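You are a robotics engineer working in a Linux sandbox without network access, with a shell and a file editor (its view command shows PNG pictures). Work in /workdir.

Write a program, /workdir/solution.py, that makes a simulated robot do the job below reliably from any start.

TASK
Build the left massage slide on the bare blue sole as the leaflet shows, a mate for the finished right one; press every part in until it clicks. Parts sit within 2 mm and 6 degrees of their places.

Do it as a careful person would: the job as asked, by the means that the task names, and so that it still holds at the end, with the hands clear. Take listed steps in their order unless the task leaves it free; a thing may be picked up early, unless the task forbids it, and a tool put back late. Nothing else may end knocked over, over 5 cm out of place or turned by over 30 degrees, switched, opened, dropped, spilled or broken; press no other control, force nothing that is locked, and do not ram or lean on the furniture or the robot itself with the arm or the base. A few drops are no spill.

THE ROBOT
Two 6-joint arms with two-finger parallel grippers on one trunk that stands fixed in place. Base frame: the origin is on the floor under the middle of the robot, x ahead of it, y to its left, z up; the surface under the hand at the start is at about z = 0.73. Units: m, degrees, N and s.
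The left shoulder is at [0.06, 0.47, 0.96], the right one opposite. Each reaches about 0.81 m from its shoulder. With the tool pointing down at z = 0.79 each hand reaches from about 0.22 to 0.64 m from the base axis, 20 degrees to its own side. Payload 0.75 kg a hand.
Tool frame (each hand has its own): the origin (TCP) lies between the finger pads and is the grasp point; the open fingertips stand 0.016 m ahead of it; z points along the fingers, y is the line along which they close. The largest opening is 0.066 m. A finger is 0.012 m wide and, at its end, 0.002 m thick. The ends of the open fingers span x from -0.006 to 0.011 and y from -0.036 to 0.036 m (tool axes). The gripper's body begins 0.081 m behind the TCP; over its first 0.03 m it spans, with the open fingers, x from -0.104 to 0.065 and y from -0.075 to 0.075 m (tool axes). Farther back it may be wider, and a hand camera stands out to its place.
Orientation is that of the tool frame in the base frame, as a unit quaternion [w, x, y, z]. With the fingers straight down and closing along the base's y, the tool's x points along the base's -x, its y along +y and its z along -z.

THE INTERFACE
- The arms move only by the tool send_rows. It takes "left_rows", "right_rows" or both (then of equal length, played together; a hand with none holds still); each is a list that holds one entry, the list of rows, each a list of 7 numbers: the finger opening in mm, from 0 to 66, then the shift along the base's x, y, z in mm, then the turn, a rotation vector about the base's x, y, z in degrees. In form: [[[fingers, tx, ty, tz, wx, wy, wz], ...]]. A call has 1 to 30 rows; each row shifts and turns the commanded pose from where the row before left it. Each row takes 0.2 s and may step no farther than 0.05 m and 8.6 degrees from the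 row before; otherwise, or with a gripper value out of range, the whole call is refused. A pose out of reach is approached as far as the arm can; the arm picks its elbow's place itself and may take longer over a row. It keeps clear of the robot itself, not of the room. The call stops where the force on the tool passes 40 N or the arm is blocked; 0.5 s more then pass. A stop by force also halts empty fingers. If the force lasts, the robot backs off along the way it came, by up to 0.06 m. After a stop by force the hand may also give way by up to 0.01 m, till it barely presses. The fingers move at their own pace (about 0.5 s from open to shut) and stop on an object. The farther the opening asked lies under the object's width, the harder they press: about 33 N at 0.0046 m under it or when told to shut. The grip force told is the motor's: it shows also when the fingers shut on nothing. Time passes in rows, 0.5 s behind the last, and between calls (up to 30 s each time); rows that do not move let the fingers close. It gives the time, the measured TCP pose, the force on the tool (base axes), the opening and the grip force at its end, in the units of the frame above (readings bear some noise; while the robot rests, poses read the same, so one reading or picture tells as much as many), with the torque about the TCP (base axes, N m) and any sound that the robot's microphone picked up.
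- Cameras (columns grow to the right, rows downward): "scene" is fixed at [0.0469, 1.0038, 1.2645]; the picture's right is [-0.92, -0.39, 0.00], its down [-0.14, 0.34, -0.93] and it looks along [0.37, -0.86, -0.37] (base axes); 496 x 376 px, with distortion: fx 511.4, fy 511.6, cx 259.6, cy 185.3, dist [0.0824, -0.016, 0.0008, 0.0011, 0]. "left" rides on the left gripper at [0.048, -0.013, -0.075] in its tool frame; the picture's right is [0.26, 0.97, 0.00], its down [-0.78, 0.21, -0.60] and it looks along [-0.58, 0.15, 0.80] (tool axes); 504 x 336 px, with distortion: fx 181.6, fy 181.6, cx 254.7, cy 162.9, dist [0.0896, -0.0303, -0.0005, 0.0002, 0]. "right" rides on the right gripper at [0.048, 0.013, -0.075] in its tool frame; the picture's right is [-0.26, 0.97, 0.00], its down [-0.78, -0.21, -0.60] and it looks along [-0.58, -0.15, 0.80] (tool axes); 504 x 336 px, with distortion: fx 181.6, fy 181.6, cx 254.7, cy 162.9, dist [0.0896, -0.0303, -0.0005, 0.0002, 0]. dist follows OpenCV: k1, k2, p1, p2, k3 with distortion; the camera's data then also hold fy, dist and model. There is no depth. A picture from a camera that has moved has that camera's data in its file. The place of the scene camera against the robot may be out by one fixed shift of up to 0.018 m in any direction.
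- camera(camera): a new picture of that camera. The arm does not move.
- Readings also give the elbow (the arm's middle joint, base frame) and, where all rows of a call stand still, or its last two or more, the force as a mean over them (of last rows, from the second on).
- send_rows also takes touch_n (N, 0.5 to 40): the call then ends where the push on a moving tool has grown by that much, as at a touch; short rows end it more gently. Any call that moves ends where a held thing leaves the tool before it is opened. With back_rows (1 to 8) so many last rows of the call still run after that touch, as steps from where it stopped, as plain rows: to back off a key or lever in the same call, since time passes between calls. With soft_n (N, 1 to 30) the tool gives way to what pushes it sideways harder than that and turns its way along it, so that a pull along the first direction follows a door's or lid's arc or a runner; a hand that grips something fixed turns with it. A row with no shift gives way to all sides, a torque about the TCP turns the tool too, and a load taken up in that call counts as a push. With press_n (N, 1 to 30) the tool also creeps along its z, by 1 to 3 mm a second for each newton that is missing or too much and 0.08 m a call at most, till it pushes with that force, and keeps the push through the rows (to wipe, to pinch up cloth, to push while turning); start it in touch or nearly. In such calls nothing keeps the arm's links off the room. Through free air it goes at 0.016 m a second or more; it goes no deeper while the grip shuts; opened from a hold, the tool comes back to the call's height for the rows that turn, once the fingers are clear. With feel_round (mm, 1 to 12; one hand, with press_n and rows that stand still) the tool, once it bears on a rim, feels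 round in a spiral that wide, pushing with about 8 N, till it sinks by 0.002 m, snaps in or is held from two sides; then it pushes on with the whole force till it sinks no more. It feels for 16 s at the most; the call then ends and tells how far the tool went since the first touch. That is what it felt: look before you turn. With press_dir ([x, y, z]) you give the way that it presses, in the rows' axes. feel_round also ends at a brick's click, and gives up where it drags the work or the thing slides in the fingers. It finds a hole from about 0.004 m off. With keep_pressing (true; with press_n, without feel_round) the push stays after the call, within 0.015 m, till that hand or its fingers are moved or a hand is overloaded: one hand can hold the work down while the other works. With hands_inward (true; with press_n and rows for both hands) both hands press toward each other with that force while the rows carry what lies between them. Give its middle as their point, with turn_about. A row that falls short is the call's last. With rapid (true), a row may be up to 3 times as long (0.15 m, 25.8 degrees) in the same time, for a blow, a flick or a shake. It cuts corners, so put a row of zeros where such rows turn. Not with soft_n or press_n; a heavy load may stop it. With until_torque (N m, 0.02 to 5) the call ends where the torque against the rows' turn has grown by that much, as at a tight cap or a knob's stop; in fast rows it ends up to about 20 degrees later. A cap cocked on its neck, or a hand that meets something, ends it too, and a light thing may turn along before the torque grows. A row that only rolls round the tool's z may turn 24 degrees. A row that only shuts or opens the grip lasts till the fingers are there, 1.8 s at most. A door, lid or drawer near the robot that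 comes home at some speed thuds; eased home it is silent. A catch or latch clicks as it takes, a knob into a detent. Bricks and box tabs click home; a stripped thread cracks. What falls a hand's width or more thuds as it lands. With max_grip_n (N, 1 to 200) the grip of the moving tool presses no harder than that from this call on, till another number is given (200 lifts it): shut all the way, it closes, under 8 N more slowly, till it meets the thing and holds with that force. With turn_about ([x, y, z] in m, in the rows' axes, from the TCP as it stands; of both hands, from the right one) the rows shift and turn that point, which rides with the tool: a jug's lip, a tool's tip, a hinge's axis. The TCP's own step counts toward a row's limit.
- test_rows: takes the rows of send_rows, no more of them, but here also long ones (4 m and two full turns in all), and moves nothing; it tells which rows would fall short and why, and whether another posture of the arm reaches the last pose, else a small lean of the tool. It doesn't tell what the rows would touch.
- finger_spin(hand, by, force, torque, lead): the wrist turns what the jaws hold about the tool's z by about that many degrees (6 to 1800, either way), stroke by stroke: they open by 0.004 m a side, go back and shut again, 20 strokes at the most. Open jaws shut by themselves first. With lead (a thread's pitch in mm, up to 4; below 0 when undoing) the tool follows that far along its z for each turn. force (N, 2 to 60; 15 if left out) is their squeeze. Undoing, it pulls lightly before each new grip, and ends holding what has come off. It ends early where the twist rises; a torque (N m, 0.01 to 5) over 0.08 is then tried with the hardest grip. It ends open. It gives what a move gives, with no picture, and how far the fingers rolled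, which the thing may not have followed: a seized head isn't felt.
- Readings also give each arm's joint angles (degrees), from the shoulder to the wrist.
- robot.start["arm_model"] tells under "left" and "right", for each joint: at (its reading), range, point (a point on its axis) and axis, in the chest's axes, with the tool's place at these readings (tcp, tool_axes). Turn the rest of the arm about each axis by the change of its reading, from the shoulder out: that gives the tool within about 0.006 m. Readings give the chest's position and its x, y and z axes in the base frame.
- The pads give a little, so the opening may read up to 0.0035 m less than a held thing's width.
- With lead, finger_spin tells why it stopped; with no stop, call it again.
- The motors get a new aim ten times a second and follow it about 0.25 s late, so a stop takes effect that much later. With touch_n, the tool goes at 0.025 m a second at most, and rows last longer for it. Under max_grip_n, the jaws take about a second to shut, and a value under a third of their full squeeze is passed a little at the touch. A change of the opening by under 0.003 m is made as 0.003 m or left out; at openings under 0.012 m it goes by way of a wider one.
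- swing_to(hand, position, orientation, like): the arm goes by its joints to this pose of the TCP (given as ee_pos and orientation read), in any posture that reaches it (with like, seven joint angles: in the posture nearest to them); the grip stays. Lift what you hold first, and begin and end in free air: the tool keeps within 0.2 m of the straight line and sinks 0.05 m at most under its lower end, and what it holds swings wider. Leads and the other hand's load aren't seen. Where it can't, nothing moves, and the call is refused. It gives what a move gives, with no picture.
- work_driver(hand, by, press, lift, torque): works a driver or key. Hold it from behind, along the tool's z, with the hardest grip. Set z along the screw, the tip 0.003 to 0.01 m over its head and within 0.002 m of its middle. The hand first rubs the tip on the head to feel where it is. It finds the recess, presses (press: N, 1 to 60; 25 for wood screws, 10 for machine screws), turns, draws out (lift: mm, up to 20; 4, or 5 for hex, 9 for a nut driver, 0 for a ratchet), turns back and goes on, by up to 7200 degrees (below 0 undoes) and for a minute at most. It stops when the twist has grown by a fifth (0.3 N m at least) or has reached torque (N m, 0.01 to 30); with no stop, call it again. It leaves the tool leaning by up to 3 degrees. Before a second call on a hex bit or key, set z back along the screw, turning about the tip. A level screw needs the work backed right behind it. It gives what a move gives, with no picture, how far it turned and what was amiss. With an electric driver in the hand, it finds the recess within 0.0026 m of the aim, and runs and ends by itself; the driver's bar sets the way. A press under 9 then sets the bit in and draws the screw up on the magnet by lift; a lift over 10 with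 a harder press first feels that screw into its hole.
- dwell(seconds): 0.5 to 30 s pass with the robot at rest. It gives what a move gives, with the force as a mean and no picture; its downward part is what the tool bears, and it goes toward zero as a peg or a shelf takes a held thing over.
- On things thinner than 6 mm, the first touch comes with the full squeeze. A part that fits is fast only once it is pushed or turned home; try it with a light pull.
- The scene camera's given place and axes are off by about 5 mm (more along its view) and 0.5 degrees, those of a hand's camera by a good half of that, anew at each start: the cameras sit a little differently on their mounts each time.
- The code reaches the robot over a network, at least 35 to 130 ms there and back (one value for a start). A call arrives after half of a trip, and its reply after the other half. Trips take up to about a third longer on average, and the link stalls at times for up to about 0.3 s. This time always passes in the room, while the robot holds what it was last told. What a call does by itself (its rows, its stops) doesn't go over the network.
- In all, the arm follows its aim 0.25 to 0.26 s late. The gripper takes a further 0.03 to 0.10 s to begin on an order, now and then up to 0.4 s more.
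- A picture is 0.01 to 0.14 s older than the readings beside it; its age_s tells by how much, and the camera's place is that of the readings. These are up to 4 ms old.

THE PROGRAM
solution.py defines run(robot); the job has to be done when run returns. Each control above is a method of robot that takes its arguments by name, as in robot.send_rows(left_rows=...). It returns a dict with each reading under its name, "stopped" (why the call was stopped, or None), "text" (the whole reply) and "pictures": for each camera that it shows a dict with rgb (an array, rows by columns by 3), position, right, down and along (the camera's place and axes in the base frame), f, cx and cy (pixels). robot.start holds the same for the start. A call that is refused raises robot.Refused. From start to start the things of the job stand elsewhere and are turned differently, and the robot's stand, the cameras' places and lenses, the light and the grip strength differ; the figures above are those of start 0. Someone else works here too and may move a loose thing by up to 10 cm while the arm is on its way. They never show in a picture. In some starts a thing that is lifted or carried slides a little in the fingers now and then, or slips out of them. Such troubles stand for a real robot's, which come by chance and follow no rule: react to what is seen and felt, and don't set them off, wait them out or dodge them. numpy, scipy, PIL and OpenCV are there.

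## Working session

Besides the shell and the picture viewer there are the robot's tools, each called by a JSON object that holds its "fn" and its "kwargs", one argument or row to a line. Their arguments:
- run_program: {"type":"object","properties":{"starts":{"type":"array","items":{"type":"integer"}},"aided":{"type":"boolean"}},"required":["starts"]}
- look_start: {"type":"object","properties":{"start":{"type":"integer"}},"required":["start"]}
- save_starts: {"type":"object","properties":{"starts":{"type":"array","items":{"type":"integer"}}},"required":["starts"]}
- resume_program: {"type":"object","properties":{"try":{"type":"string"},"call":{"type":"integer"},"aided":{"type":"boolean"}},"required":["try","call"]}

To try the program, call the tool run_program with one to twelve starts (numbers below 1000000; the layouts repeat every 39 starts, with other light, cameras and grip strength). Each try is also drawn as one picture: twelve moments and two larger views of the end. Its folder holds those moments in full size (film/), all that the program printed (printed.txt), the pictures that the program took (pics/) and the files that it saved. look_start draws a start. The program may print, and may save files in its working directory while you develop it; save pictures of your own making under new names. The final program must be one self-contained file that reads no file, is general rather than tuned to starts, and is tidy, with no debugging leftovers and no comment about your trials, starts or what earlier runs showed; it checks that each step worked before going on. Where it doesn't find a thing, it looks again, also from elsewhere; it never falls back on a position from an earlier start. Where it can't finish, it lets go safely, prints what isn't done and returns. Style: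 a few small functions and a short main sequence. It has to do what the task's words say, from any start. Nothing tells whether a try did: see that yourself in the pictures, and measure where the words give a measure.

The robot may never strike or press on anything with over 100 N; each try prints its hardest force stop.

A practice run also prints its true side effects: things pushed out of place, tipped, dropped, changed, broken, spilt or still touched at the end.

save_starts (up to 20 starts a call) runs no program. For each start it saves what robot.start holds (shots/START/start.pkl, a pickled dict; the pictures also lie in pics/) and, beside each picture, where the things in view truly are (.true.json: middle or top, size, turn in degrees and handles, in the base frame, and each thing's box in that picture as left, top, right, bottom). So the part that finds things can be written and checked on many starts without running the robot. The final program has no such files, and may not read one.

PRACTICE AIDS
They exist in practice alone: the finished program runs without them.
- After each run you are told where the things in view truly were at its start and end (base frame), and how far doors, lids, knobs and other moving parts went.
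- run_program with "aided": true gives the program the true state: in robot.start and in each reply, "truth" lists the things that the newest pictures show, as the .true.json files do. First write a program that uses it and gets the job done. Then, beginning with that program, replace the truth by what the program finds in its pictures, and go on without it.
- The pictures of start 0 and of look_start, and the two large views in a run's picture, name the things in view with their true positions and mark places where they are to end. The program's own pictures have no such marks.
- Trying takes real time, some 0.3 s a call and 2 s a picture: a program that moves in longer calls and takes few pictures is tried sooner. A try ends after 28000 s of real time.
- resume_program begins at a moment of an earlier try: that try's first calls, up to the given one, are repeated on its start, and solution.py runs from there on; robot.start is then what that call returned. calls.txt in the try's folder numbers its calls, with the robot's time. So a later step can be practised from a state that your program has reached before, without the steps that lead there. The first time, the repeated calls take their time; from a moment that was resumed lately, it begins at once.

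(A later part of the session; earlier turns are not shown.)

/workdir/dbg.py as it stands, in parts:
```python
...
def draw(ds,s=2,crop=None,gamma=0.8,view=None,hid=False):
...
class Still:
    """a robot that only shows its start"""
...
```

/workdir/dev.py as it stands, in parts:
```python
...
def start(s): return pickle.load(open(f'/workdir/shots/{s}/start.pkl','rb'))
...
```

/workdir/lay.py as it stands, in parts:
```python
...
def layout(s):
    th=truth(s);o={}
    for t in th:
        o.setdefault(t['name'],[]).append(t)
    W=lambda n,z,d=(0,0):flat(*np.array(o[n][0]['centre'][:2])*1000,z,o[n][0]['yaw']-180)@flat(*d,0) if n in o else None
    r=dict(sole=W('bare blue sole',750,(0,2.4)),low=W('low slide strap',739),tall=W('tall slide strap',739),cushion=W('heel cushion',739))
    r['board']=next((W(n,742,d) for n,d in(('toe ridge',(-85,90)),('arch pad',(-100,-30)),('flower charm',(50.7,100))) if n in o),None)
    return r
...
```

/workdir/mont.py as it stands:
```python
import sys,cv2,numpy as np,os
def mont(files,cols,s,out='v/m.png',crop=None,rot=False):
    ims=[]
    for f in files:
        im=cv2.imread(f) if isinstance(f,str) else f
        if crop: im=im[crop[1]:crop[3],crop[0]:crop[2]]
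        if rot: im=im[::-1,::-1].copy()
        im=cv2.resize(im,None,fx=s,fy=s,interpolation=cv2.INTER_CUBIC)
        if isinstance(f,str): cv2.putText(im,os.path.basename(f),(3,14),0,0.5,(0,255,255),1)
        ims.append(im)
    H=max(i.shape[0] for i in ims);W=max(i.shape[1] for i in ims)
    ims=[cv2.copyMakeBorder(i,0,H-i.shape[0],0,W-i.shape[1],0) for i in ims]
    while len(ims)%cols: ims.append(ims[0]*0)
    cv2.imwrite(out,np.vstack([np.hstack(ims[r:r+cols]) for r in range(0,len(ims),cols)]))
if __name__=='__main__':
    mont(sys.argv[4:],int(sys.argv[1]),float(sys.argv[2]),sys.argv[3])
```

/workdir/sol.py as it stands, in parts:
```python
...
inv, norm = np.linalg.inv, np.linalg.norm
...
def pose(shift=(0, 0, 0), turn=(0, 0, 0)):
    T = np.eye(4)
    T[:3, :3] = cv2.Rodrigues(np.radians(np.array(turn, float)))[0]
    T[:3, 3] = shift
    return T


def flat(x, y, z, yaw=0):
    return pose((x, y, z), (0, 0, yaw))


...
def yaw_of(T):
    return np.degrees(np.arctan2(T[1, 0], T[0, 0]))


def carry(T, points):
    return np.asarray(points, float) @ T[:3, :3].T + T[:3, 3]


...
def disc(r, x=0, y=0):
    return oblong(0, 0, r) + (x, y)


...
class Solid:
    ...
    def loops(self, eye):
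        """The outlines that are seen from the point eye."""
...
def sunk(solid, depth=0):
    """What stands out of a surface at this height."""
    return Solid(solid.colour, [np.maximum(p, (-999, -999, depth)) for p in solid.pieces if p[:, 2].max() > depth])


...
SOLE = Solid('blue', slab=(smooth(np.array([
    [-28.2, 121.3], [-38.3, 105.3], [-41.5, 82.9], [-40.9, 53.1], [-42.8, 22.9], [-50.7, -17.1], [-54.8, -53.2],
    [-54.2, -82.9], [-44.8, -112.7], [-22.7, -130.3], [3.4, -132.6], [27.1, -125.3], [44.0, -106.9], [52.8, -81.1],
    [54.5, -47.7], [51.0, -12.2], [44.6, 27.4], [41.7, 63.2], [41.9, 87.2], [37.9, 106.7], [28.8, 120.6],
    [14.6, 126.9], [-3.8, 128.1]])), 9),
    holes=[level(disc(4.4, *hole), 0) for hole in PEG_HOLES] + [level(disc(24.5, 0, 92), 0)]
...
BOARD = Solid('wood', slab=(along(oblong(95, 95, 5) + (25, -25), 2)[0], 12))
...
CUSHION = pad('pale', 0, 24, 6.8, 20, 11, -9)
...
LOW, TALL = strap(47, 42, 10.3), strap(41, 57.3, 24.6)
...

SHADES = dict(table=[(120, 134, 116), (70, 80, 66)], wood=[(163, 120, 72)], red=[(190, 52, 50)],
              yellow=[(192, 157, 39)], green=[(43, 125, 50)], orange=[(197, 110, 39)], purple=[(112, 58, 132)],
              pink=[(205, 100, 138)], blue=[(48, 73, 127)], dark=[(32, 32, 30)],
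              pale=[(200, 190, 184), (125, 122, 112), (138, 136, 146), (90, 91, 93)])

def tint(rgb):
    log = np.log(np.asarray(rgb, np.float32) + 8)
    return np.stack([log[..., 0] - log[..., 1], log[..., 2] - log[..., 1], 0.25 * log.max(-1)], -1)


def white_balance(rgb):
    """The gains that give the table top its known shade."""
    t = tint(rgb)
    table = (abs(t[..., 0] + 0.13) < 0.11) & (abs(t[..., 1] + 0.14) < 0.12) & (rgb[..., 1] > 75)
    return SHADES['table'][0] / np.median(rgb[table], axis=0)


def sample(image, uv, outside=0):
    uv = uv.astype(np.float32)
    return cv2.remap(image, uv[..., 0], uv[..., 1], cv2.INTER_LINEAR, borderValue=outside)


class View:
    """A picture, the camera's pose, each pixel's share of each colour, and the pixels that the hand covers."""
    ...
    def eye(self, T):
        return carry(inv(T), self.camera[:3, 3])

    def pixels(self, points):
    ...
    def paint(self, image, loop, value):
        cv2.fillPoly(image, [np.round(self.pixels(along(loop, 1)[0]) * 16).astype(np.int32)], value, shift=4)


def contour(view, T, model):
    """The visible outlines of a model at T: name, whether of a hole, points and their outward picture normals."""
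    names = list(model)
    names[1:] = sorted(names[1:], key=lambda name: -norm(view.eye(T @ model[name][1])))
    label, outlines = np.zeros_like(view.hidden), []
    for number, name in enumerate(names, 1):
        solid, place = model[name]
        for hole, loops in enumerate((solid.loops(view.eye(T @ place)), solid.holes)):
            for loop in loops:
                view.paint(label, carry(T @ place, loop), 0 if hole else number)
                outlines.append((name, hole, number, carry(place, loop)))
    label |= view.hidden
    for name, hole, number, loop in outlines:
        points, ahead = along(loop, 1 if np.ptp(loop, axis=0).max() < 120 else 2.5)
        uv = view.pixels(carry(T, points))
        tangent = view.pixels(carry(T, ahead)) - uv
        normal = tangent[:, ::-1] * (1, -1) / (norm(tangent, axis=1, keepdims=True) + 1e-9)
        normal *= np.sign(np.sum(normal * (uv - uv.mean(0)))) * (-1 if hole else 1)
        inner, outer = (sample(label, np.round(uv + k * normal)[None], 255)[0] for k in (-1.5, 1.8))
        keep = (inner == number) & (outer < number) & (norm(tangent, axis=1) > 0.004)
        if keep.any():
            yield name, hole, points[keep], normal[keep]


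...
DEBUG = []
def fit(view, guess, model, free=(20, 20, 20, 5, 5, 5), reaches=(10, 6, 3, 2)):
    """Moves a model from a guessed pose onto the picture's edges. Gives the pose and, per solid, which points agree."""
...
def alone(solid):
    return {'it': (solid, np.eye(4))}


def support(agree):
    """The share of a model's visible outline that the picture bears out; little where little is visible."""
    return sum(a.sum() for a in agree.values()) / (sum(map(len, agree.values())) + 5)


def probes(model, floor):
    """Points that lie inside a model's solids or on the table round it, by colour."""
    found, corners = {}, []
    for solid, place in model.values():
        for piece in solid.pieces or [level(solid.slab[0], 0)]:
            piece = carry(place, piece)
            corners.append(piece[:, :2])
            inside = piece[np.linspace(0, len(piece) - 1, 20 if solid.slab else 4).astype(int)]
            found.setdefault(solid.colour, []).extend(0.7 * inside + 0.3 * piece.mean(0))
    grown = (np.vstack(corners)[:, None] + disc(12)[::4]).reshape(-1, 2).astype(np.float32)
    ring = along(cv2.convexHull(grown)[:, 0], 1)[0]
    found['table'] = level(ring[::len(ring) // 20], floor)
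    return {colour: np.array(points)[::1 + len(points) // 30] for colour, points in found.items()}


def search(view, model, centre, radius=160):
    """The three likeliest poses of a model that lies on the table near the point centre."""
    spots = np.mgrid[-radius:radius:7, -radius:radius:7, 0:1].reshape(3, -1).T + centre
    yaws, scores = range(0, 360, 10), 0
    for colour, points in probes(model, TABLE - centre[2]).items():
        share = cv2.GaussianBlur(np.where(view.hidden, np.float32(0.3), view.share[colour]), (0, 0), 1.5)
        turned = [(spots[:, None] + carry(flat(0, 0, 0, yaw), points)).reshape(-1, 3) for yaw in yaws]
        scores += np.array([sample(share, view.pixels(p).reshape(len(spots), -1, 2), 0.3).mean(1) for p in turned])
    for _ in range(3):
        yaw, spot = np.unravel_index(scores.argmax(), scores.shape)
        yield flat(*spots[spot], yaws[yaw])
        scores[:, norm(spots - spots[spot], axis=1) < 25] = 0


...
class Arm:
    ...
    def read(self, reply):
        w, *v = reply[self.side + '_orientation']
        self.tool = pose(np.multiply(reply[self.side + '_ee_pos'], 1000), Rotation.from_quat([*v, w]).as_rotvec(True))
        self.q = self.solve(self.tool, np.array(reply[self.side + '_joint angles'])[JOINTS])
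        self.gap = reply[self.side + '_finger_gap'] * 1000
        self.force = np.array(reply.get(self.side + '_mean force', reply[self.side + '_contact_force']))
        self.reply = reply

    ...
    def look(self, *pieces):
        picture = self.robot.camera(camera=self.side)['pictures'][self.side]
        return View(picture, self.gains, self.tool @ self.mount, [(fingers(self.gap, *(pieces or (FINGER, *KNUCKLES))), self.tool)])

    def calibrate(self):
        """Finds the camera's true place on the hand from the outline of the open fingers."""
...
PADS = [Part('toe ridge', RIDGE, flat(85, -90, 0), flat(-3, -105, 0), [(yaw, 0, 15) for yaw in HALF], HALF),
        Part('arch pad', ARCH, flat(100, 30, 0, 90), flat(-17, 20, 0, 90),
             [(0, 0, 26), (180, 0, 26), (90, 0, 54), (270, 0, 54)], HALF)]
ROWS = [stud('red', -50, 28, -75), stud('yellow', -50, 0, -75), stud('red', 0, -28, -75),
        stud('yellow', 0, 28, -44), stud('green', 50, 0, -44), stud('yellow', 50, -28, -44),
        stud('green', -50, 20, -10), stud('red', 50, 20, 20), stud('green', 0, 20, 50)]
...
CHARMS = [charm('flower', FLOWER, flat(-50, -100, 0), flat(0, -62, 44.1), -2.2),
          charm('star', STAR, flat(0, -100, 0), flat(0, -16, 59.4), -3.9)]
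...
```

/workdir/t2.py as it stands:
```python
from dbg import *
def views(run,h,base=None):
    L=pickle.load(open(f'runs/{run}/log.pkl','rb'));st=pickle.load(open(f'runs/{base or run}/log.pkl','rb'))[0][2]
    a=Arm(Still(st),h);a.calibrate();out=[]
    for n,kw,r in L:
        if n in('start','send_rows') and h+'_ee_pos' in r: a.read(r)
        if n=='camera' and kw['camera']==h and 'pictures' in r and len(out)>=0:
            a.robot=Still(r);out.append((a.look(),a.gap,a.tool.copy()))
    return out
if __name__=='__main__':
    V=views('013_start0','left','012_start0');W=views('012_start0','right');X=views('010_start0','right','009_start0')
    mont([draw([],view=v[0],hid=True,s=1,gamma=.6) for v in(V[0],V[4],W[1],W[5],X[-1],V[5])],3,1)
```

View /workdir/v/m.png

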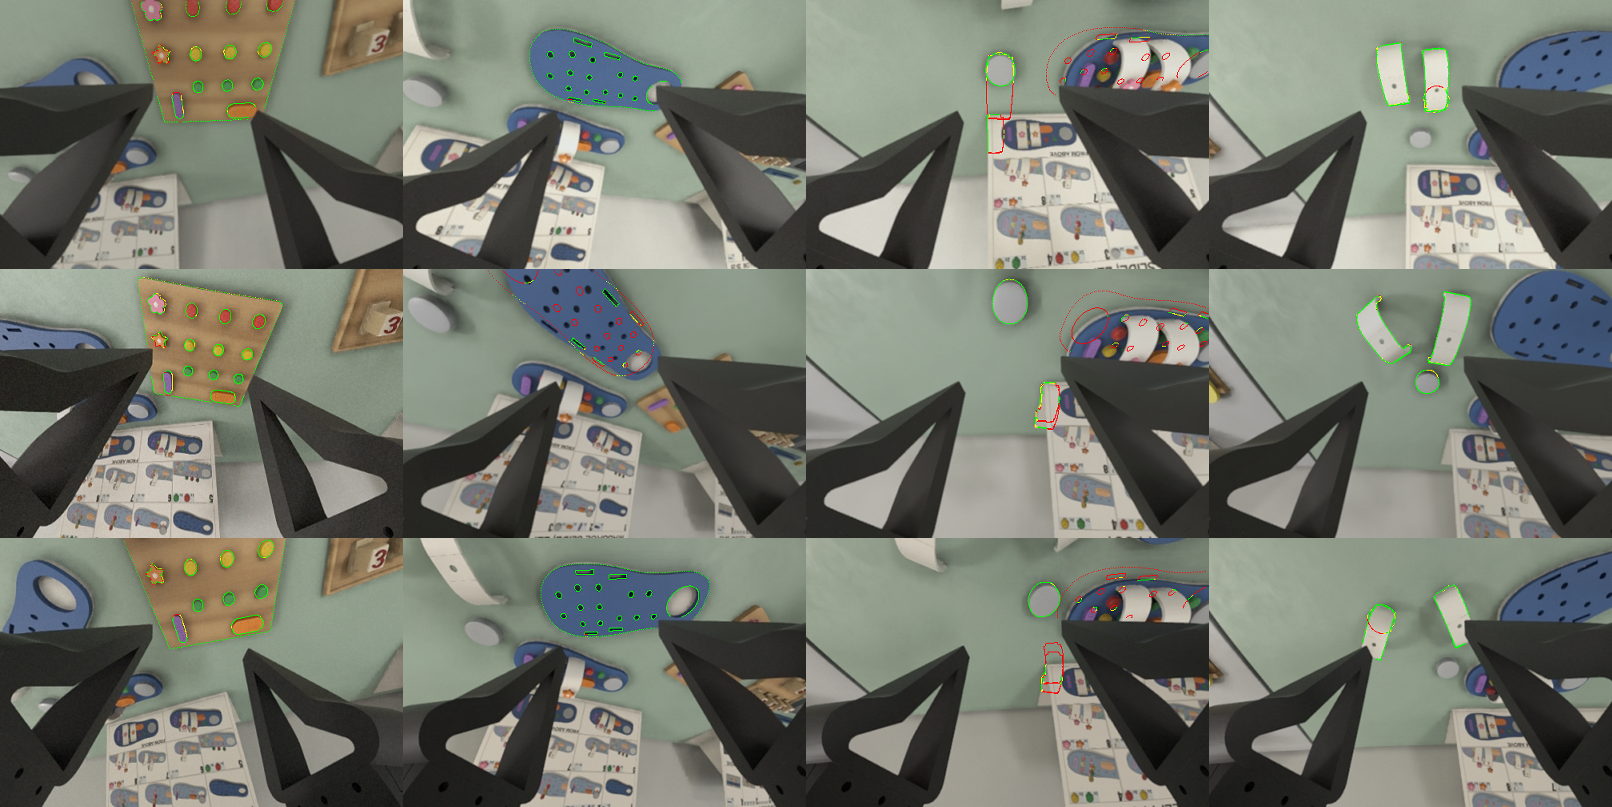

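```bash
cd /workdir && python - <<'E'
s=open('sol.py').read()
s=s.replace("found.setdefault(solid.colour, []).extend(0.7 * inside + 0.3 * piece.mean(0))","inward = piece.mean(0) - inside\n            found.setdefault(solid.colour, []).extend(inside + inward * np.minimum(0.4, 7 / norm(inward, axis=1))[:, None])")
s=s.replace("disc(12)[::4]","disc(9)[::4]")
s=s.replace("def contour(view",'''def scene_view(picture):
    camera = pose(np.multiply(picture['position'], 1000), Rotation.from_matrix(
        np.transpose([picture[axis] for axis in ('right', 'down', 'along')])).as_rotvec(True))
    return View(picture, white_balance(picture['rgb']), camera, [])


def contour(view''',1)
open('sol.py','w').write(s)
E
cat > z4.py <<'E'
from dbg import *
import lay,time,sys,dev
bm={'board':(BOARD,np.eye(4)),**{p.name:(sunk(p.solid),p.rest) for p in PADS+ROWS+CHARMS}}
TH={'board':(bm,742,(490,210)),'sole':(alone(SOLE),750,(480,-110)),'cushion':(alone(CUSHION),739,(580,-330)),'low':(alone(LOW),739,(480,-330)),'tall':(alone(TALL),739,(530,-370))}
ims=[]
for s in range(39):
    l=lay.layout(s);v=scene_view(dev.start(s)['pictures']['scene']);out=[];ds=[]
    for k,(model,z,c) in TH.items():
        res=[]
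        for g in search(v,model,(*c,z),200):
            T,ag=fit(v,g,model,(15,15,1,.5,.5,15),(6,4,3,2))
            if ag: res.append((support(ag),norm((T-l[k])[:2,3]),DEBUG[-1]))
        b=max(res,key=lambda r:r[0]);ds.append(b[2]);ok=b[1]<60
        out.append(k[:4]+('' if ok else ' BAD')+f' {b[0]:.2f} e{b[1]:.0f} y{(yaw_of(b[2]["T"])-yaw_of(l[k])+90)%(360 if k in("sole","board") else 180)-90:.0f} /'+f"{max([r[0] for r in res if r[1]>60]+[0]):.2f}")
    print(s,' | '.join(out));ims.append(draw(ds,s=2,crop=(90,120,390,320)))
pickle.dump(ims,open('v/ims.pkl','wb'));mont(ims[:6],3,.9)
E
time python z4.py
```

```text
0 boar 0.83 e20 y1 /0.35 | sole 0.51 e27 y21 /0.00 | cush 0.92 e37 y-30 /0.21 | low 0.86 e25 y2 /0.35 | tall BAD 0.26 e241 y-42 /0.26
1 boar 0.83 e13 y-0 /0.30 | sole 0.82 e33 y1 /0.20 | cush 0.95 e53 y-61 /0.30 | low BAD 0.32 e132 y-88 /0.32 | tall BAD 0.11 e244 y-6 /0.11
2 boar 0.92 e5 y0 /0.00 | sole 0.89 e12 y1 /0.00 | cush BAD 0.25 e149 y-70 /0.25 | low 0.59 e16 y4 /0.00 | tall BAD 0.18 e208 y8 /0.18
3 boar 0.68 e7 y0 /0.17 | sole BAD 0.03 e188 y-66 /0.03 | cush 0.75 e15 y68 /0.24 | low 0.53 e12 y-1 /0.31 | tall BAD 0.23 e134 y-3 /0.23
4 boar 0.64 e10 y0 /0.00 | sole BAD 0.00 e246 y204 /0.00 | cush 0.66 e10 y-71 /0.24 | low BAD 0.45 e185 y-73 /0.45 | tall BAD 0.18 e223 y-28 /0.18
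5 boar 0.72 e5 y0 /0.00 | sole BAD 0.15 e193 y231 /0.15 | cush 0.88 e28 y-7 /0.43 | low BAD 0.51 e304 y-74 /0.51 | tall BAD 0.02 e227 y21 /0.02
6 boar 0.67 e23 y-0 /0.30 | sole BAD 0.38 e106 y-41 /0.38 | cush BAD 0.93 e62 y-51 /0.93 | low BAD 0.27 e221 y-68 /0.27 | tall BAD 0.09 e208 y-54 /0.09
7 boar 0.88 e11 y-0 /0.00 | sole 0.26 e19 y-3 /0.11 | cush BAD 0.38 e95 y47 /0.38 | low BAD 0.44 e124 y58 /0.44 | tall BAD 0.16 e166 y33 /0.16
8 boar 0.87 e6 y-0 /0.01 | sole 0.72 e24 y2 /0.24 | cush BAD 0.25 e189 y-72 /0.25 | low 0.60 e36 y-3 /0.28 | tall BAD 0.16 e248 y22 /0.16
9 boar 0.96 e5 y1 /0.00 | sole BAD 0.29 e101 y62 /0.29 | cush BAD 0.25 e137 y41 /0.25 | low 0.76 e11 y5 /0.33 | tall BAD 0.22 e147 y-52 /0.22
10 boar 0.67 e4 y0 /0.00 | sole 0.97 e1 y0 /0.15 | cush BAD 0.20 e83 y-60 /0.20 | low 0.90 e2 y-1 /0.43 | tall BAD 0.37 e196 y-16 /0.37
11 boar 0.94 e1 y0 /0.00 | sole 0.93 e6 y1 /0.00 | cush BAD 0.22 e124 y68 /0.22 | low 0.76 e7 y5 /0.15 | tall BAD 0.32 e152 y16 /0.32
12 boar 0.88 e6 y-0 /0.00 | sole BAD 0.17 e93 y169 /0.17 | cush BAD 0.24 e201 y36 /0.24 | low BAD 0.19 e170 y13 /0.19 | tall BAD 0.05 e221 y-89 /0.05
13 boar 0.60 e16 y0 /0.00 | sole 0.81 e15 y-0 /0.16 | cush BAD 0.17 e206 y85 /0.17 | low 0.74 e7 y-1 /0.18 | tall 0.50 e9 y-0 /0.43
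14 boar 0.84 e10 y1 /0.00 | sole BAD 0.17 e73 y168 /0.17 | cush BAD 0.24 e199 y58 /0.24 | low 0.60 e20 y-2 /0.00 | tall BAD 0.18 e269 y-9 /0.18
15 boar 0.64 e11 y1 /0.31 | sole BAD 0.09 e241 y-20 /0.09 | cush 0.95 e24 y-50 /0.00 | low BAD 0.51 e202 y-12 /0.51 | tall BAD 0.18 e340 y81 /0.18
16 boar 0.53 e53 y1 /0.00 | sole BAD 0.25 e72 y-1 /0.25 | cush BAD 0.22 e140 y-54 /0.22 | low 0.69 e26 y1 /0.06 | tall BAD 0.32 e176 y-43 /0.32
17 boar 0.82 e7 y-0 /0.00 | sole BAD 0.05 e193 y256 /0.05 | cush 0.94 e7 y1 /0.32 | low 0.63 e5 y0 /0.00 | tall BAD 0.57 e141 y-37 /0.57
18 boar 0.45 e5 y1 /0.19 | sole BAD 0.03 e269 y216 /0.03 | cush BAD 0.23 e245 y-87 /0.23 | low BAD 0.35 e109 y72 /0.35 | tall BAD 0.14 e306 y-24 /0.14
19 boar BAD 0.51 e71 y-0 /0.51 | sole 0.66 e53 y-1 /0.15 | cush 0.90 e54 y-86 /0.11 | low BAD 0.17 e132 y-1 /0.17 | tall BAD 0.24 e245 y56 /0.24
20 boar 0.83 e14 y0 /0.36 | sole 0.98 e9 y-0 /0.18 | cush BAD 0.23 e240 y31 /0.23 | low 0.85 e8 y0 /0.50 | tall 0.59 e7 y-0 /0.31
21 boar 0.85 e14 y-0 /0.34 | sole 0.96 e8 y-0 /0.00 | cush BAD 0.30 e107 y-82 /0.30 | low 0.80 e7 y-1 /0.80 | tall 0.84 e9 y2 /0.36
22 boar 0.67 e28 y-0 /0.27 | sole 0.76 e29 y-1 /0.09 | cush BAD 0.16 e164 y-73 /0.16 | low 0.72 e21 y1 /0.00 | tall BAD 0.18 e78 y33 /0.18
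23 boar 0.86 e2 y1 /0.00 | sole BAD 0.36 e188 y-25 /0.36 | cush 0.92 e2 y-71 /0.34 | low 0.93 e3 y0 /0.56 | tall 0.86 e4 y-0 /0.72
24 boar 0.65 e10 y0 /0.00 | sole BAD 0.19 e88 y-43 /0.19 | cush 0.90 e48 y-89 /0.22 | low BAD 0.47 e189 y-65 /0.47 | tall BAD 0.02 e221 y-58 /0.02
25 boar 0.74 e18 y0 /0.25 | sole 0.89 e18 y-1 /0.00 | cush BAD 0.26 e226 y-55 /0.26 | low BAD 0.27 e85 y39 /0.27 | tall BAD 0.11 e202 y-75 /0.11
26 boar 0.95 e17 y-0 /0.00 | sole 0.88 e19 y-0 /0.00 | cush BAD 0.25 e173 y-43 /0.25 | low 0.77 e35 y3 /0.59 | tall 0.72 e42 y-3 /0.35
27 boar 0.75 e32 y1 /0.28 | sole 0.16 e31 y174 /0.08 | cush BAD 0.19 e128 y40 /0.19 | low 0.31 e18 y14 /0.20 | tall 0.37 e51 y74 /0.11
28 boar 0.87 e8 y-0 /0.00 | sole BAD 0.12 e113 y-51 /0.12 | cush 0.94 e30 y-6 /0.21 | low BAD 0.27 e204 y-10 /0.27 | tall BAD 0.15 e253 y-65 /0.15
29 boar 0.81 e12 y1 /0.37 | sole 0.65 e21 y0 /0.21 | cush BAD 0.21 e150 y-66 /0.21 | low BAD 0.42 e227 y-54 /0.42 | tall BAD 0.15 e322 y-20 /0.15
30 boar 0.86 e21 y0 /0.00 | sole BAD 0.23 e97 y-44 /0.23 | cush BAD 0.37 e285 y-37 /0.37 | low 0.74 e26 y6 /0.31 | tall BAD 0.59 e248 y-15 /0.59
31 boar 0.68 e19 y-0 /0.34 | sole BAD 0.22 e149 y94 /0.22 | cush 0.93 e45 y40 /0.31 | low BAD 0.49 e123 y27 /0.49 | tall BAD 0.21 e204 y14 /0.21
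32 boar 0.95 e6 y1 /0.00 | sole 0.91 e19 y1 /0.00 | cush 0.96 e24 y-58 /0.21 | low 0.72 e18 y1 /0.26 | tall BAD 0.29 e253 y-37 /0.29
33 boar 0.87 e3 y-0 /0.00 | sole 0.89 e13 y1 /0.00 | cush 0.93 e28 y-41 /0.25 | low 0.54 e28 y4 /0.00 | tall BAD 0.14 e176 y30 /0.14
34 boar 0.88 e6 y0 /0.00 | sole 0.74 e6 y-0 /0.13 | cush BAD 0.18 e334 y-76 /0.18 | low BAD 0.39 e252 y87 /0.39 | tall BAD 0.43 e101 y-74 /0.43
35 boar 0.92 e5 y1 /0.00 | sole 0.72 e17 y1 /0.00 | cush BAD 0.28 e133 y-85 /0.28 | low BAD 0.72 e177 y-2 /0.72 | tall 0.24 e54 y-51 /0.18
36 boar 0.77 e31 y-0 /0.30 | sole BAD 0.18 e107 y174 /0.18 | cush BAD 0.24 e200 y-69 /0.24 | low 0.80 e21 y1 /0.48 | tall BAD 0.19 e124 y57 /0.19
37 boar 0.67 e11 y0 /0.28 | sole BAD 0.10 e98 y-58 /0.10 | cush BAD 0.27 e221 y-87 /0.27 | low 0.72 e21 y-2 /0.56 | tall BAD 0.01 e289 y34 /0.01
38 boar 0.91 e5 y-1 /0.00 | sole 0.86 e4 y-1 /0.00 | cush 0.96 e7 y-80 /0.23 | low 0.82 e7 y5 /0.33 | tall BAD 0.35 e154 y26 /0.35
real	1m57.890s
user	3m12.975s
sys	0m5.802s
```

View /workdir/v/m.png

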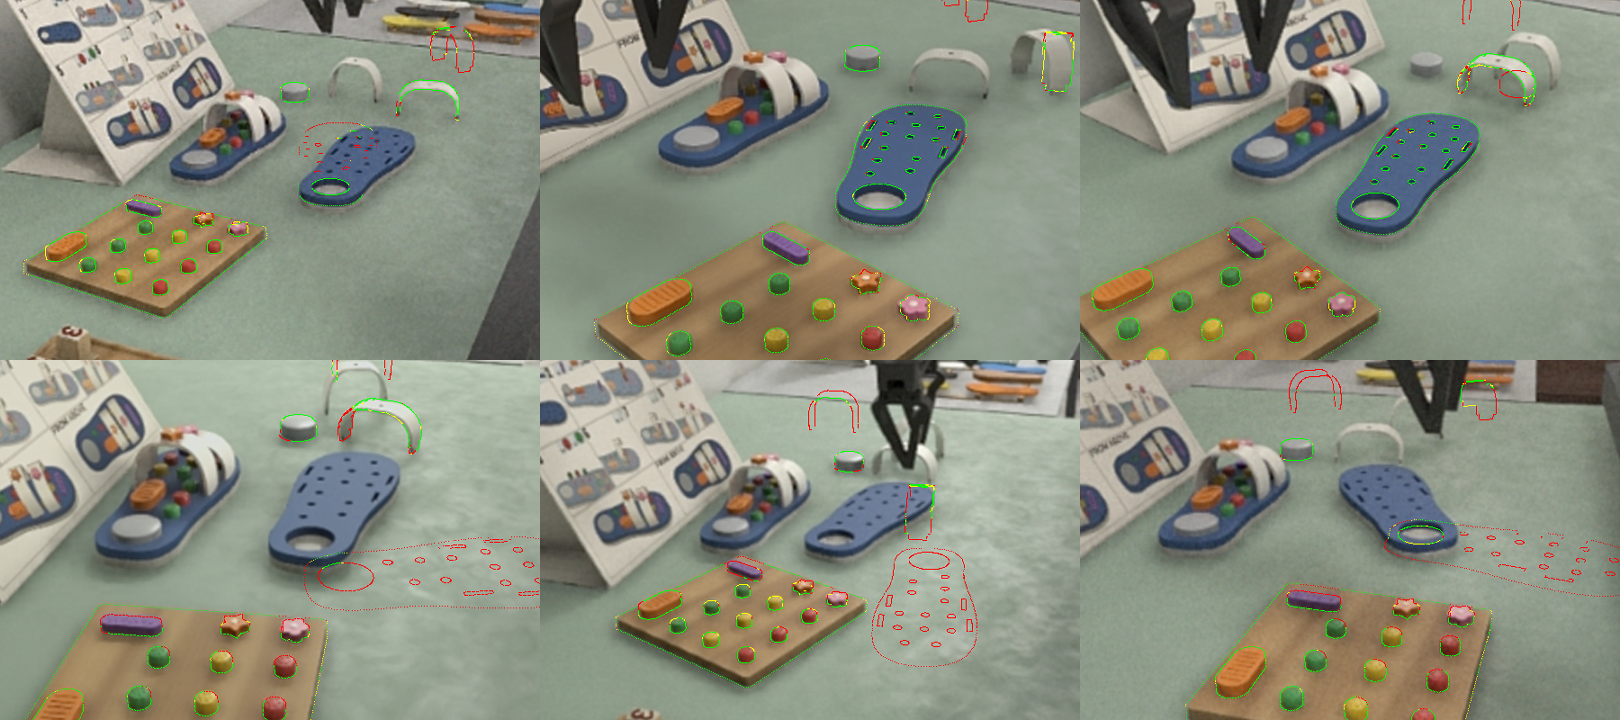

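```bash
cd /workdir && cat > z5.py <<'E'
from dbg import *
from t2 import views
import lay,dev,os
bm={'board':(BOARD,np.eye(4)),**{p.name:(sunk(p.solid),p.rest) for p in PADS+ROWS+CHARMS}}
TH={'board':bm,'sole':alone(SOLE),'cushion':alone(CUSHION),'low':alone(LOW),'tall':alone(TALL)}
data=[];keep=[]
for s in range(39):
    l=lay.layout(s);st=dev.start(s);V=[]
    for h in('left','right'):
        a=Arm(Still(st),h);a.calibrate();V.append(a.look())
        if os.path.exists(f'runs/020_start{s}'): V+=[v[0] for v in views(f'020_start{s}',h)[1:]]
    for v in V:
        for k,model in TH.items():
            best=(0,None)
            c=v.pixels(l[k][None,:3,3])[0]
            if not(0<c[0]<504 and 0<c[1]<336): continue
            for g in search(v,model,l[k][:3,3],42):
                g=flat(*g[:3,3],yaw_of(l[k]));T,ag=fit(v,g,model,(15,15,8,3,3,5),(10,6,3,2));DEBUG.clear()
                if ag and support(ag)>best[0]: best=(support(ag),T)
                if best[0]>.75: break
            if best[0]<.7: continue
            T=best[1];lab=np.zeros_like(v.hidden);names=list(model)
            for i,n in enumerate(names):
                so,pl=model[n]
                for lp in so.loops(v.eye(T@pl)): v.paint(lab,carry(T@pl,lp),i+1)
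                for lp in so.holes: v.paint(lab,carry(T@pl,lp),99)
            ring=(cv2.dilate((lab>0).astype(np.uint8),np.ones((21,21)))>0)&(cv2.dilate((lab>0).astype(np.uint8),np.ones((9,9)))==0)&(v.hidden==0)
            rgb=cv2.GaussianBlur(v.rgb,(0,0),.5)
            for i,n in enumerate(names+['table']):
                m=ring if n=='table' else cv2.erode(((lab==i+1)&(v.hidden==0)).astype(np.uint8),np.ones((3,3)))>0
                if m.sum()<8: continue
                col='table' if n=='table' else model[n][0].colour
                px=rgb[m][np.random.choice(m.sum(),min(m.sum(),60),replace=False)]
                data.append((s,k,col,px,float(v.share[col][m].mean())))
pickle.dump(data,open('v/colours.pkl','wb'))
E
time python z5.py; cat > z6.py <<'E'
from dbg import *
data=pickle.load(open('v/colours.pkl','rb'))
for col in SHADES:
    for kk in (['cushion','low','tall'] if col=='pale' else [None]):
        d=[x for x in data if x[2]==col and kk in(None,x[1])]
        if d: sh=np.array([x[4] for x in d]);print(col,kk,len(d),np.percentile(sh,[0,5,25,50]),[x[0] for x in sorted(d,key=lambda x:x[4])[:6]])
ims=[np.full((520,760,3),255,np.uint8) for _ in range(2)]
for s,k,col,px,_ in data:
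    c={'table':(0,0,0),'pale':(200,200,0) if k!='cushion' else (150,150,150)}.get(col,SHADES[col][0][::-1])
    for t in tint(px[:25]):
        cv2.circle(ims[0],(int(330+t[0]*260),int(200-t[1]*230)),0,c)
        if col in('table','pale','blue'): cv2.circle(ims[1],(int(200+(t[1]+t[0]*(col!='blue'))*600),int(2050-t[2]*1450)),0,c)
for col,sh in SHADES.items():
    for t in tint(sh): cv2.circle(ims[0],(int(330+t[0]*260),int(200-t[1]*230)),4,(0,0,255))
mont(ims,2,1)
E
python z6.py
```

```text
table None 317 [0.71 0.88 0.99 1.  ] [13, 37, 22, 35, 27, 7]
wood None 95 [0.92 0.97 0.99 1.  ] [27, 4, 7, 32, 20, 2]
red None 192 [0.64 0.79 0.91 0.95] [20, 16, 16, 28, 3, 3]
yellow None 186 [0.69 0.81 0.94 0.97] [16, 17, 0, 3, 3, 24]
green None 163 [0.   0.35 0.57 0.73] [12, 12, 16, 16, 16, 0]
orange None 106 [0.09 0.15 0.38 0.69] [3, 16, 2, 28, 32, 26]
purple None 52 [0.16 0.19 0.38 0.48] [2, 28, 11, 3, 16, 20]
pink None 60 [0.27 0.56 0.76 0.81] [28, 3, 38, 21, 11, 16]
blue None 98 [0.48 0.91 0.96 0.98] [4, 14, 3, 20, 18, 7]
pale cushion 61 [0.82 0.88 0.92 0.94] [18, 20, 34, 17, 20, 28]
pale low 39 [0.69 0.83 0.96 0.98] [2, 19, 25, 9, 20, 19]
pale tall 22 [0.85 0.85 0.93 0.97] [32, 29, 34, 18, 20, 8]
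real	0m55.815s
user	0m55.527s
sys	0m0.456s
```

View /workdir/v/m.png

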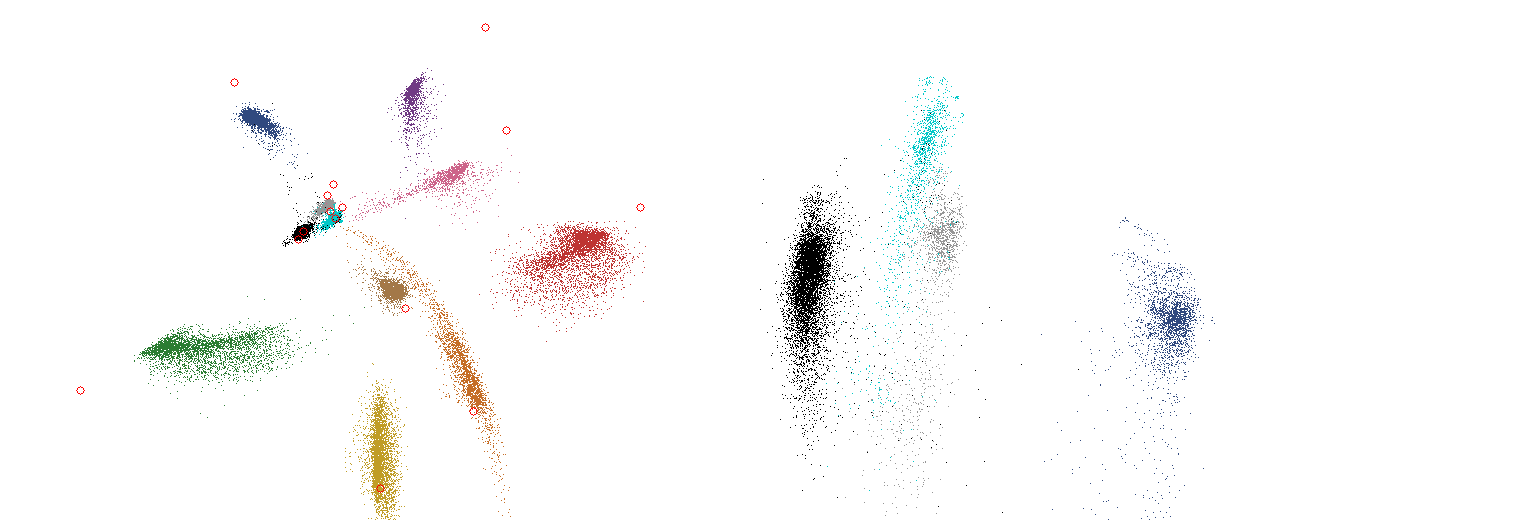

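```bash
cd /workdir && cat > z7.py <<'E'
from dbg import *
data=pickle.load(open('v/colours.pkl','rb'))
for col,kk in [(c,None) for c in SHADES if c not in('pale','dark')]+[('pale',('cushion',)),('pale',('low','tall'))]:
    px=np.vstack([x[3] for x in data if x[2]==col and (kk is None or x[1] in kk)]);t=tint(px)
    if col not in('table','pale','wood','blue'):
        sat=norm(t[:,:2]-np.median(tint(np.vstack([x[3] for x in data if x[2]=='wood'])),0)[:2]*(col!='pink'),axis=1);px=px[sat>np.median(sat)]
    o=np.argsort(px.max(1));n=len(o)
    print(col,kk,[tuple(np.median(px[o[int(a*n):int(b*n)]],0).round().astype(int).tolist()) for a,b in((0,.03),(.05,.2),(.4,.6),(.9,1),(.99,1))])
E
python z7.py
```

```text
table None [(76, 85, 73), (95, 107, 92), (112, 125, 108), (131, 146, 127), (148, 162, 143)]
wood None [(68, 54, 34), (113, 86, 55), (134, 104, 67), (160, 126, 84), (173, 137, 91)]
red None [(86, 25, 15), (110, 33, 22), (147, 49, 40), (172, 58, 48), (185, 63, 53)]
yellow None [(96, 72, 13), (121, 94, 19), (163, 134, 34), (194, 160, 42), (208, 174, 45)]
green None [(34, 67, 27), (45, 88, 39), (57, 113, 56), (65, 130, 66), (67, 138, 70)]
orange None [(89, 44, 10), (114, 59, 18), (172, 96, 38), (199, 111, 43), (208, 114, 45)]
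purple None [(60, 38, 66), (91, 64, 110), (107, 75, 128), (124, 86, 147), (136, 97, 161)]
pink None [(85, 42, 45), (112, 61, 66), (168, 99, 114), (194, 115, 133), (211, 128, 149)]
blue None [(30, 43, 61), (48, 67, 97), (53, 75, 110), (69, 89, 128), (84, 106, 145)]
pale ('cushion',) [(63, 65, 62), (81, 85, 80), (136, 137, 133), (157, 157, 153), (168, 170, 166)]
pale ('low', 'tall') [(84, 86, 76), (131, 132, 121), (180, 177, 163), (211, 207, 196), (222, 218, 201)]
```

```bash
cd /workdir && python - <<'E'
s=open('sol.py').read()
a=s.index("SHADES = dict(");b=s.index("def tint(")
s=s[:a]+'''SHADES = dict(table=[(120, 134, 116), (76, 85, 73), (160, 174, 155)], wood=[(145, 113, 74), (90, 70, 44)],
              red=[(160, 54, 44), (100, 30, 20)], yellow=[(175, 144, 37), (110, 85, 17)], green=[(60, 120, 60), (42, 82, 36)],
              orange=[(185, 104, 41), (114, 59, 18)], purple=[(112, 78, 134), (70, 46, 80)],
              pink=[(180, 107, 123), (105, 57, 61)], blue=[(53, 75, 110), (30, 43, 61), (100, 122, 155)], dark=[(32, 32, 30)],
              pale=[(205, 201, 189), (131, 131, 121), (145, 146, 142), (82, 84, 80)])


'''+s[b:]
s=s.replace("    yaws, scores = range(0, 360, 10), 0\n","    yaws, scores = range(0, 360, 10), 1\n")
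s=s.replace("scores += np.array([sample(share, view.pixels(p).reshape(len(spots), -1, 2), 0.3).mean(1) for p in turned])","scores *= 0.1 + np.array([sample(share, view.pixels(p).reshape(len(spots), -1, 2), 0.5).mean(1) for p in turned])")
s=s.replace("np.float32(0.3)","np.float32(0.5)")
s=s.replace("        scores[:, norm(spots - spots[spot], axis=1) < 25] = 0\n","        scores[np.ix_((yaw + np.arange(-9, 10)) % 36, norm(spots - spots[spot], axis=1) < 30)] = 0\n")
s=s.replace("    for _ in range(3):\n        yaw, spot","    for _ in range(6):\n        yaw, spot")
s=s.replace("The three likeliest","The likeliest")
open('sol.py','w').write(s)
E
cat > z3.py <<'E'
from dbg import *
from t2 import views
import lay,time,sys
bm={'board':(BOARD,np.eye(4)),**{p.name:(sunk(p.solid),p.rest) for p in PADS+ROWS+CHARMS}}
TH={'board':(bm,742),'sole':(alone(SOLE),750),'cushion':(alone(CUSHION),739),'low':(alone(LOW),739),'tall':(alone(TALL),739)}
ims=[]
fine=lambda d:np.mean(d['seen']*np.exp(-(d['r']/.6)**2))
for s in map(int,sys.argv[1:]):
    l=lay.layout(s);VL=views(f'020_start{s}','left');VR=views(f'020_start{s}','right');out=[]
    jobs=[('board',VL[-1],(510,190)),('sole',VR[-3],(480,-110)),('cushion',VR[-2],(620,-340))]
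    for k,v,c in jobs:
        model,z=TH[k];res=[];t=time.time()
        for g in search(v[0],model,(*c,z)):
            T,ag=fit(v[0],g,model,(15,15,8,3,3,10),(14,10,6,3,2))
            if ag: res.append((support(ag),norm((T-l[k])[:2,3]),DEBUG[-1]))
        out.append(k[:4]+' '+','.join(f"{r[0]*100:.0f}{'*' if r[1]<25 else ''}" for r in res))
    v=VR[-1][0]
    for k in('low','tall'):
        r=[]
        for m in(LOW,TALL):
            g=next(search(v,alone(m),l[k][:3,3],28));T,ag=fit(v,g,alone(m),(15,15,8,3,3,10),(10,6,3,2,2));r.append(f'{support(ag)*100:.0f}/{fine(DEBUG[-1])*100:.0f} z{T[2,3]-739:.0f}')
        out.append(k+': '+' vs '.join(r))
    print(s,' | '.join(out))
E
time python z3.py 2 4 7 10 12 14 19 20 30 32 36 37
```

```text
2 boar 94*,43,29,11,46,26 | sole 98*,12*,18,9,15,24 | cush 91*,90*,91*,4*,91*,29* | low: 92/79 z-0 vs 73/49 z-4 | tall: 35/22 z30 vs 29/18 z37
4 boar 91*,36,0,0,0,0 | sole 98*,21,14,14*,19,24 | cush 96*,96*,96*,28,3*,91* | low: 95/84 z4 vs 54/38 z15 | tall: 66/48 z-26 vs 90/65 z-9
7 boar 91*,12,15,16,1,6 | sole 17*,99*,18,17,21,11 | cush 94*,94*,95*,13,13,95* | low: 96/82 z2 vs 86/69 z-0 | tall: 75/64 z3 vs 98/83 z-3
10 boar 91*,15,7,16,6,1 | sole 99*,16,18*,16,11,12 | cush 87*,87*,87*,34,35,3 | low: 94/80 z1 vs 72/45 z-4 | tall: 63/48 z7 vs 46/35 z-9
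12 boar 95*,0,0,0,0,0 | sole 98*,15,14,21,16*,12 | cush 91*,89*,91*,38,39,6 | low: 98/86 z2 vs 81/62 z-0 | tall: 66/45 z-11 vs 93/70 z-8
14 boar 84*,14,17,20,4,0 | sole 98*,14,18*,20,14,13 | cush 86*,87*,87*,89*,11*,33 | low: 97/86 z-1 vs 85/61 z-16 | tall: 60/51 z-26 vs 82/57 z-7
19 boar 92*,0,0,0,0 | sole 99*,10*,22,15,14,14 | cush 90*,90*,90*,26,26,40* | low: 98/80 z2 vs 84/54 z-2 | tall: 93/85 z14 vs 99/76 z-1
20 boar 95*,0,0,0,0,0 | sole 96*,23,14*,14,21,12 | cush 95*,95*,95*,27,95*,35 | low: 52/37 z4 vs 95/84 z-11 | tall: 65/45 z-4 vs 83/60 z2
30 boar 96*,7,11,13,9,11 | sole 99*,14*,25,20,24,21* | cush 3,6,28,94*,52,94* | low: 46/28 z-0 vs 92/75 z-7 | tall: 61/41 z-19 vs 90/66 z-11
32 boar 92*,1,9,3,6,3 | sole 99*,11*,16,16,24*,23 | cush 97*,97*,97*,35,35,97* | low: 94/88 z2 vs 93/87 z-15 | tall: 70/53 z10 vs 88/73 z-4
36 boar 91*,18,2,5,18,17 | sole 99*,26,14*,14*,23,15 | cush 94*,95*,95*,34,94*,2 | low: 92/78 z-3 vs 53/40 z14 | tall: 92/63 z5 vs 96/79 z-3
37 boar 93*,7,8,0,5,7 | sole 99*,15,17,21,20,11* | cush 91*,91*,91*,35,91*,35 | low: 92/85 z3 vs 91/84 z-14 | tall: 84/72 z-4 vs 91/69 z-7
real	0m33.242s
user	0m32.368s
sys	0m1.044s
```

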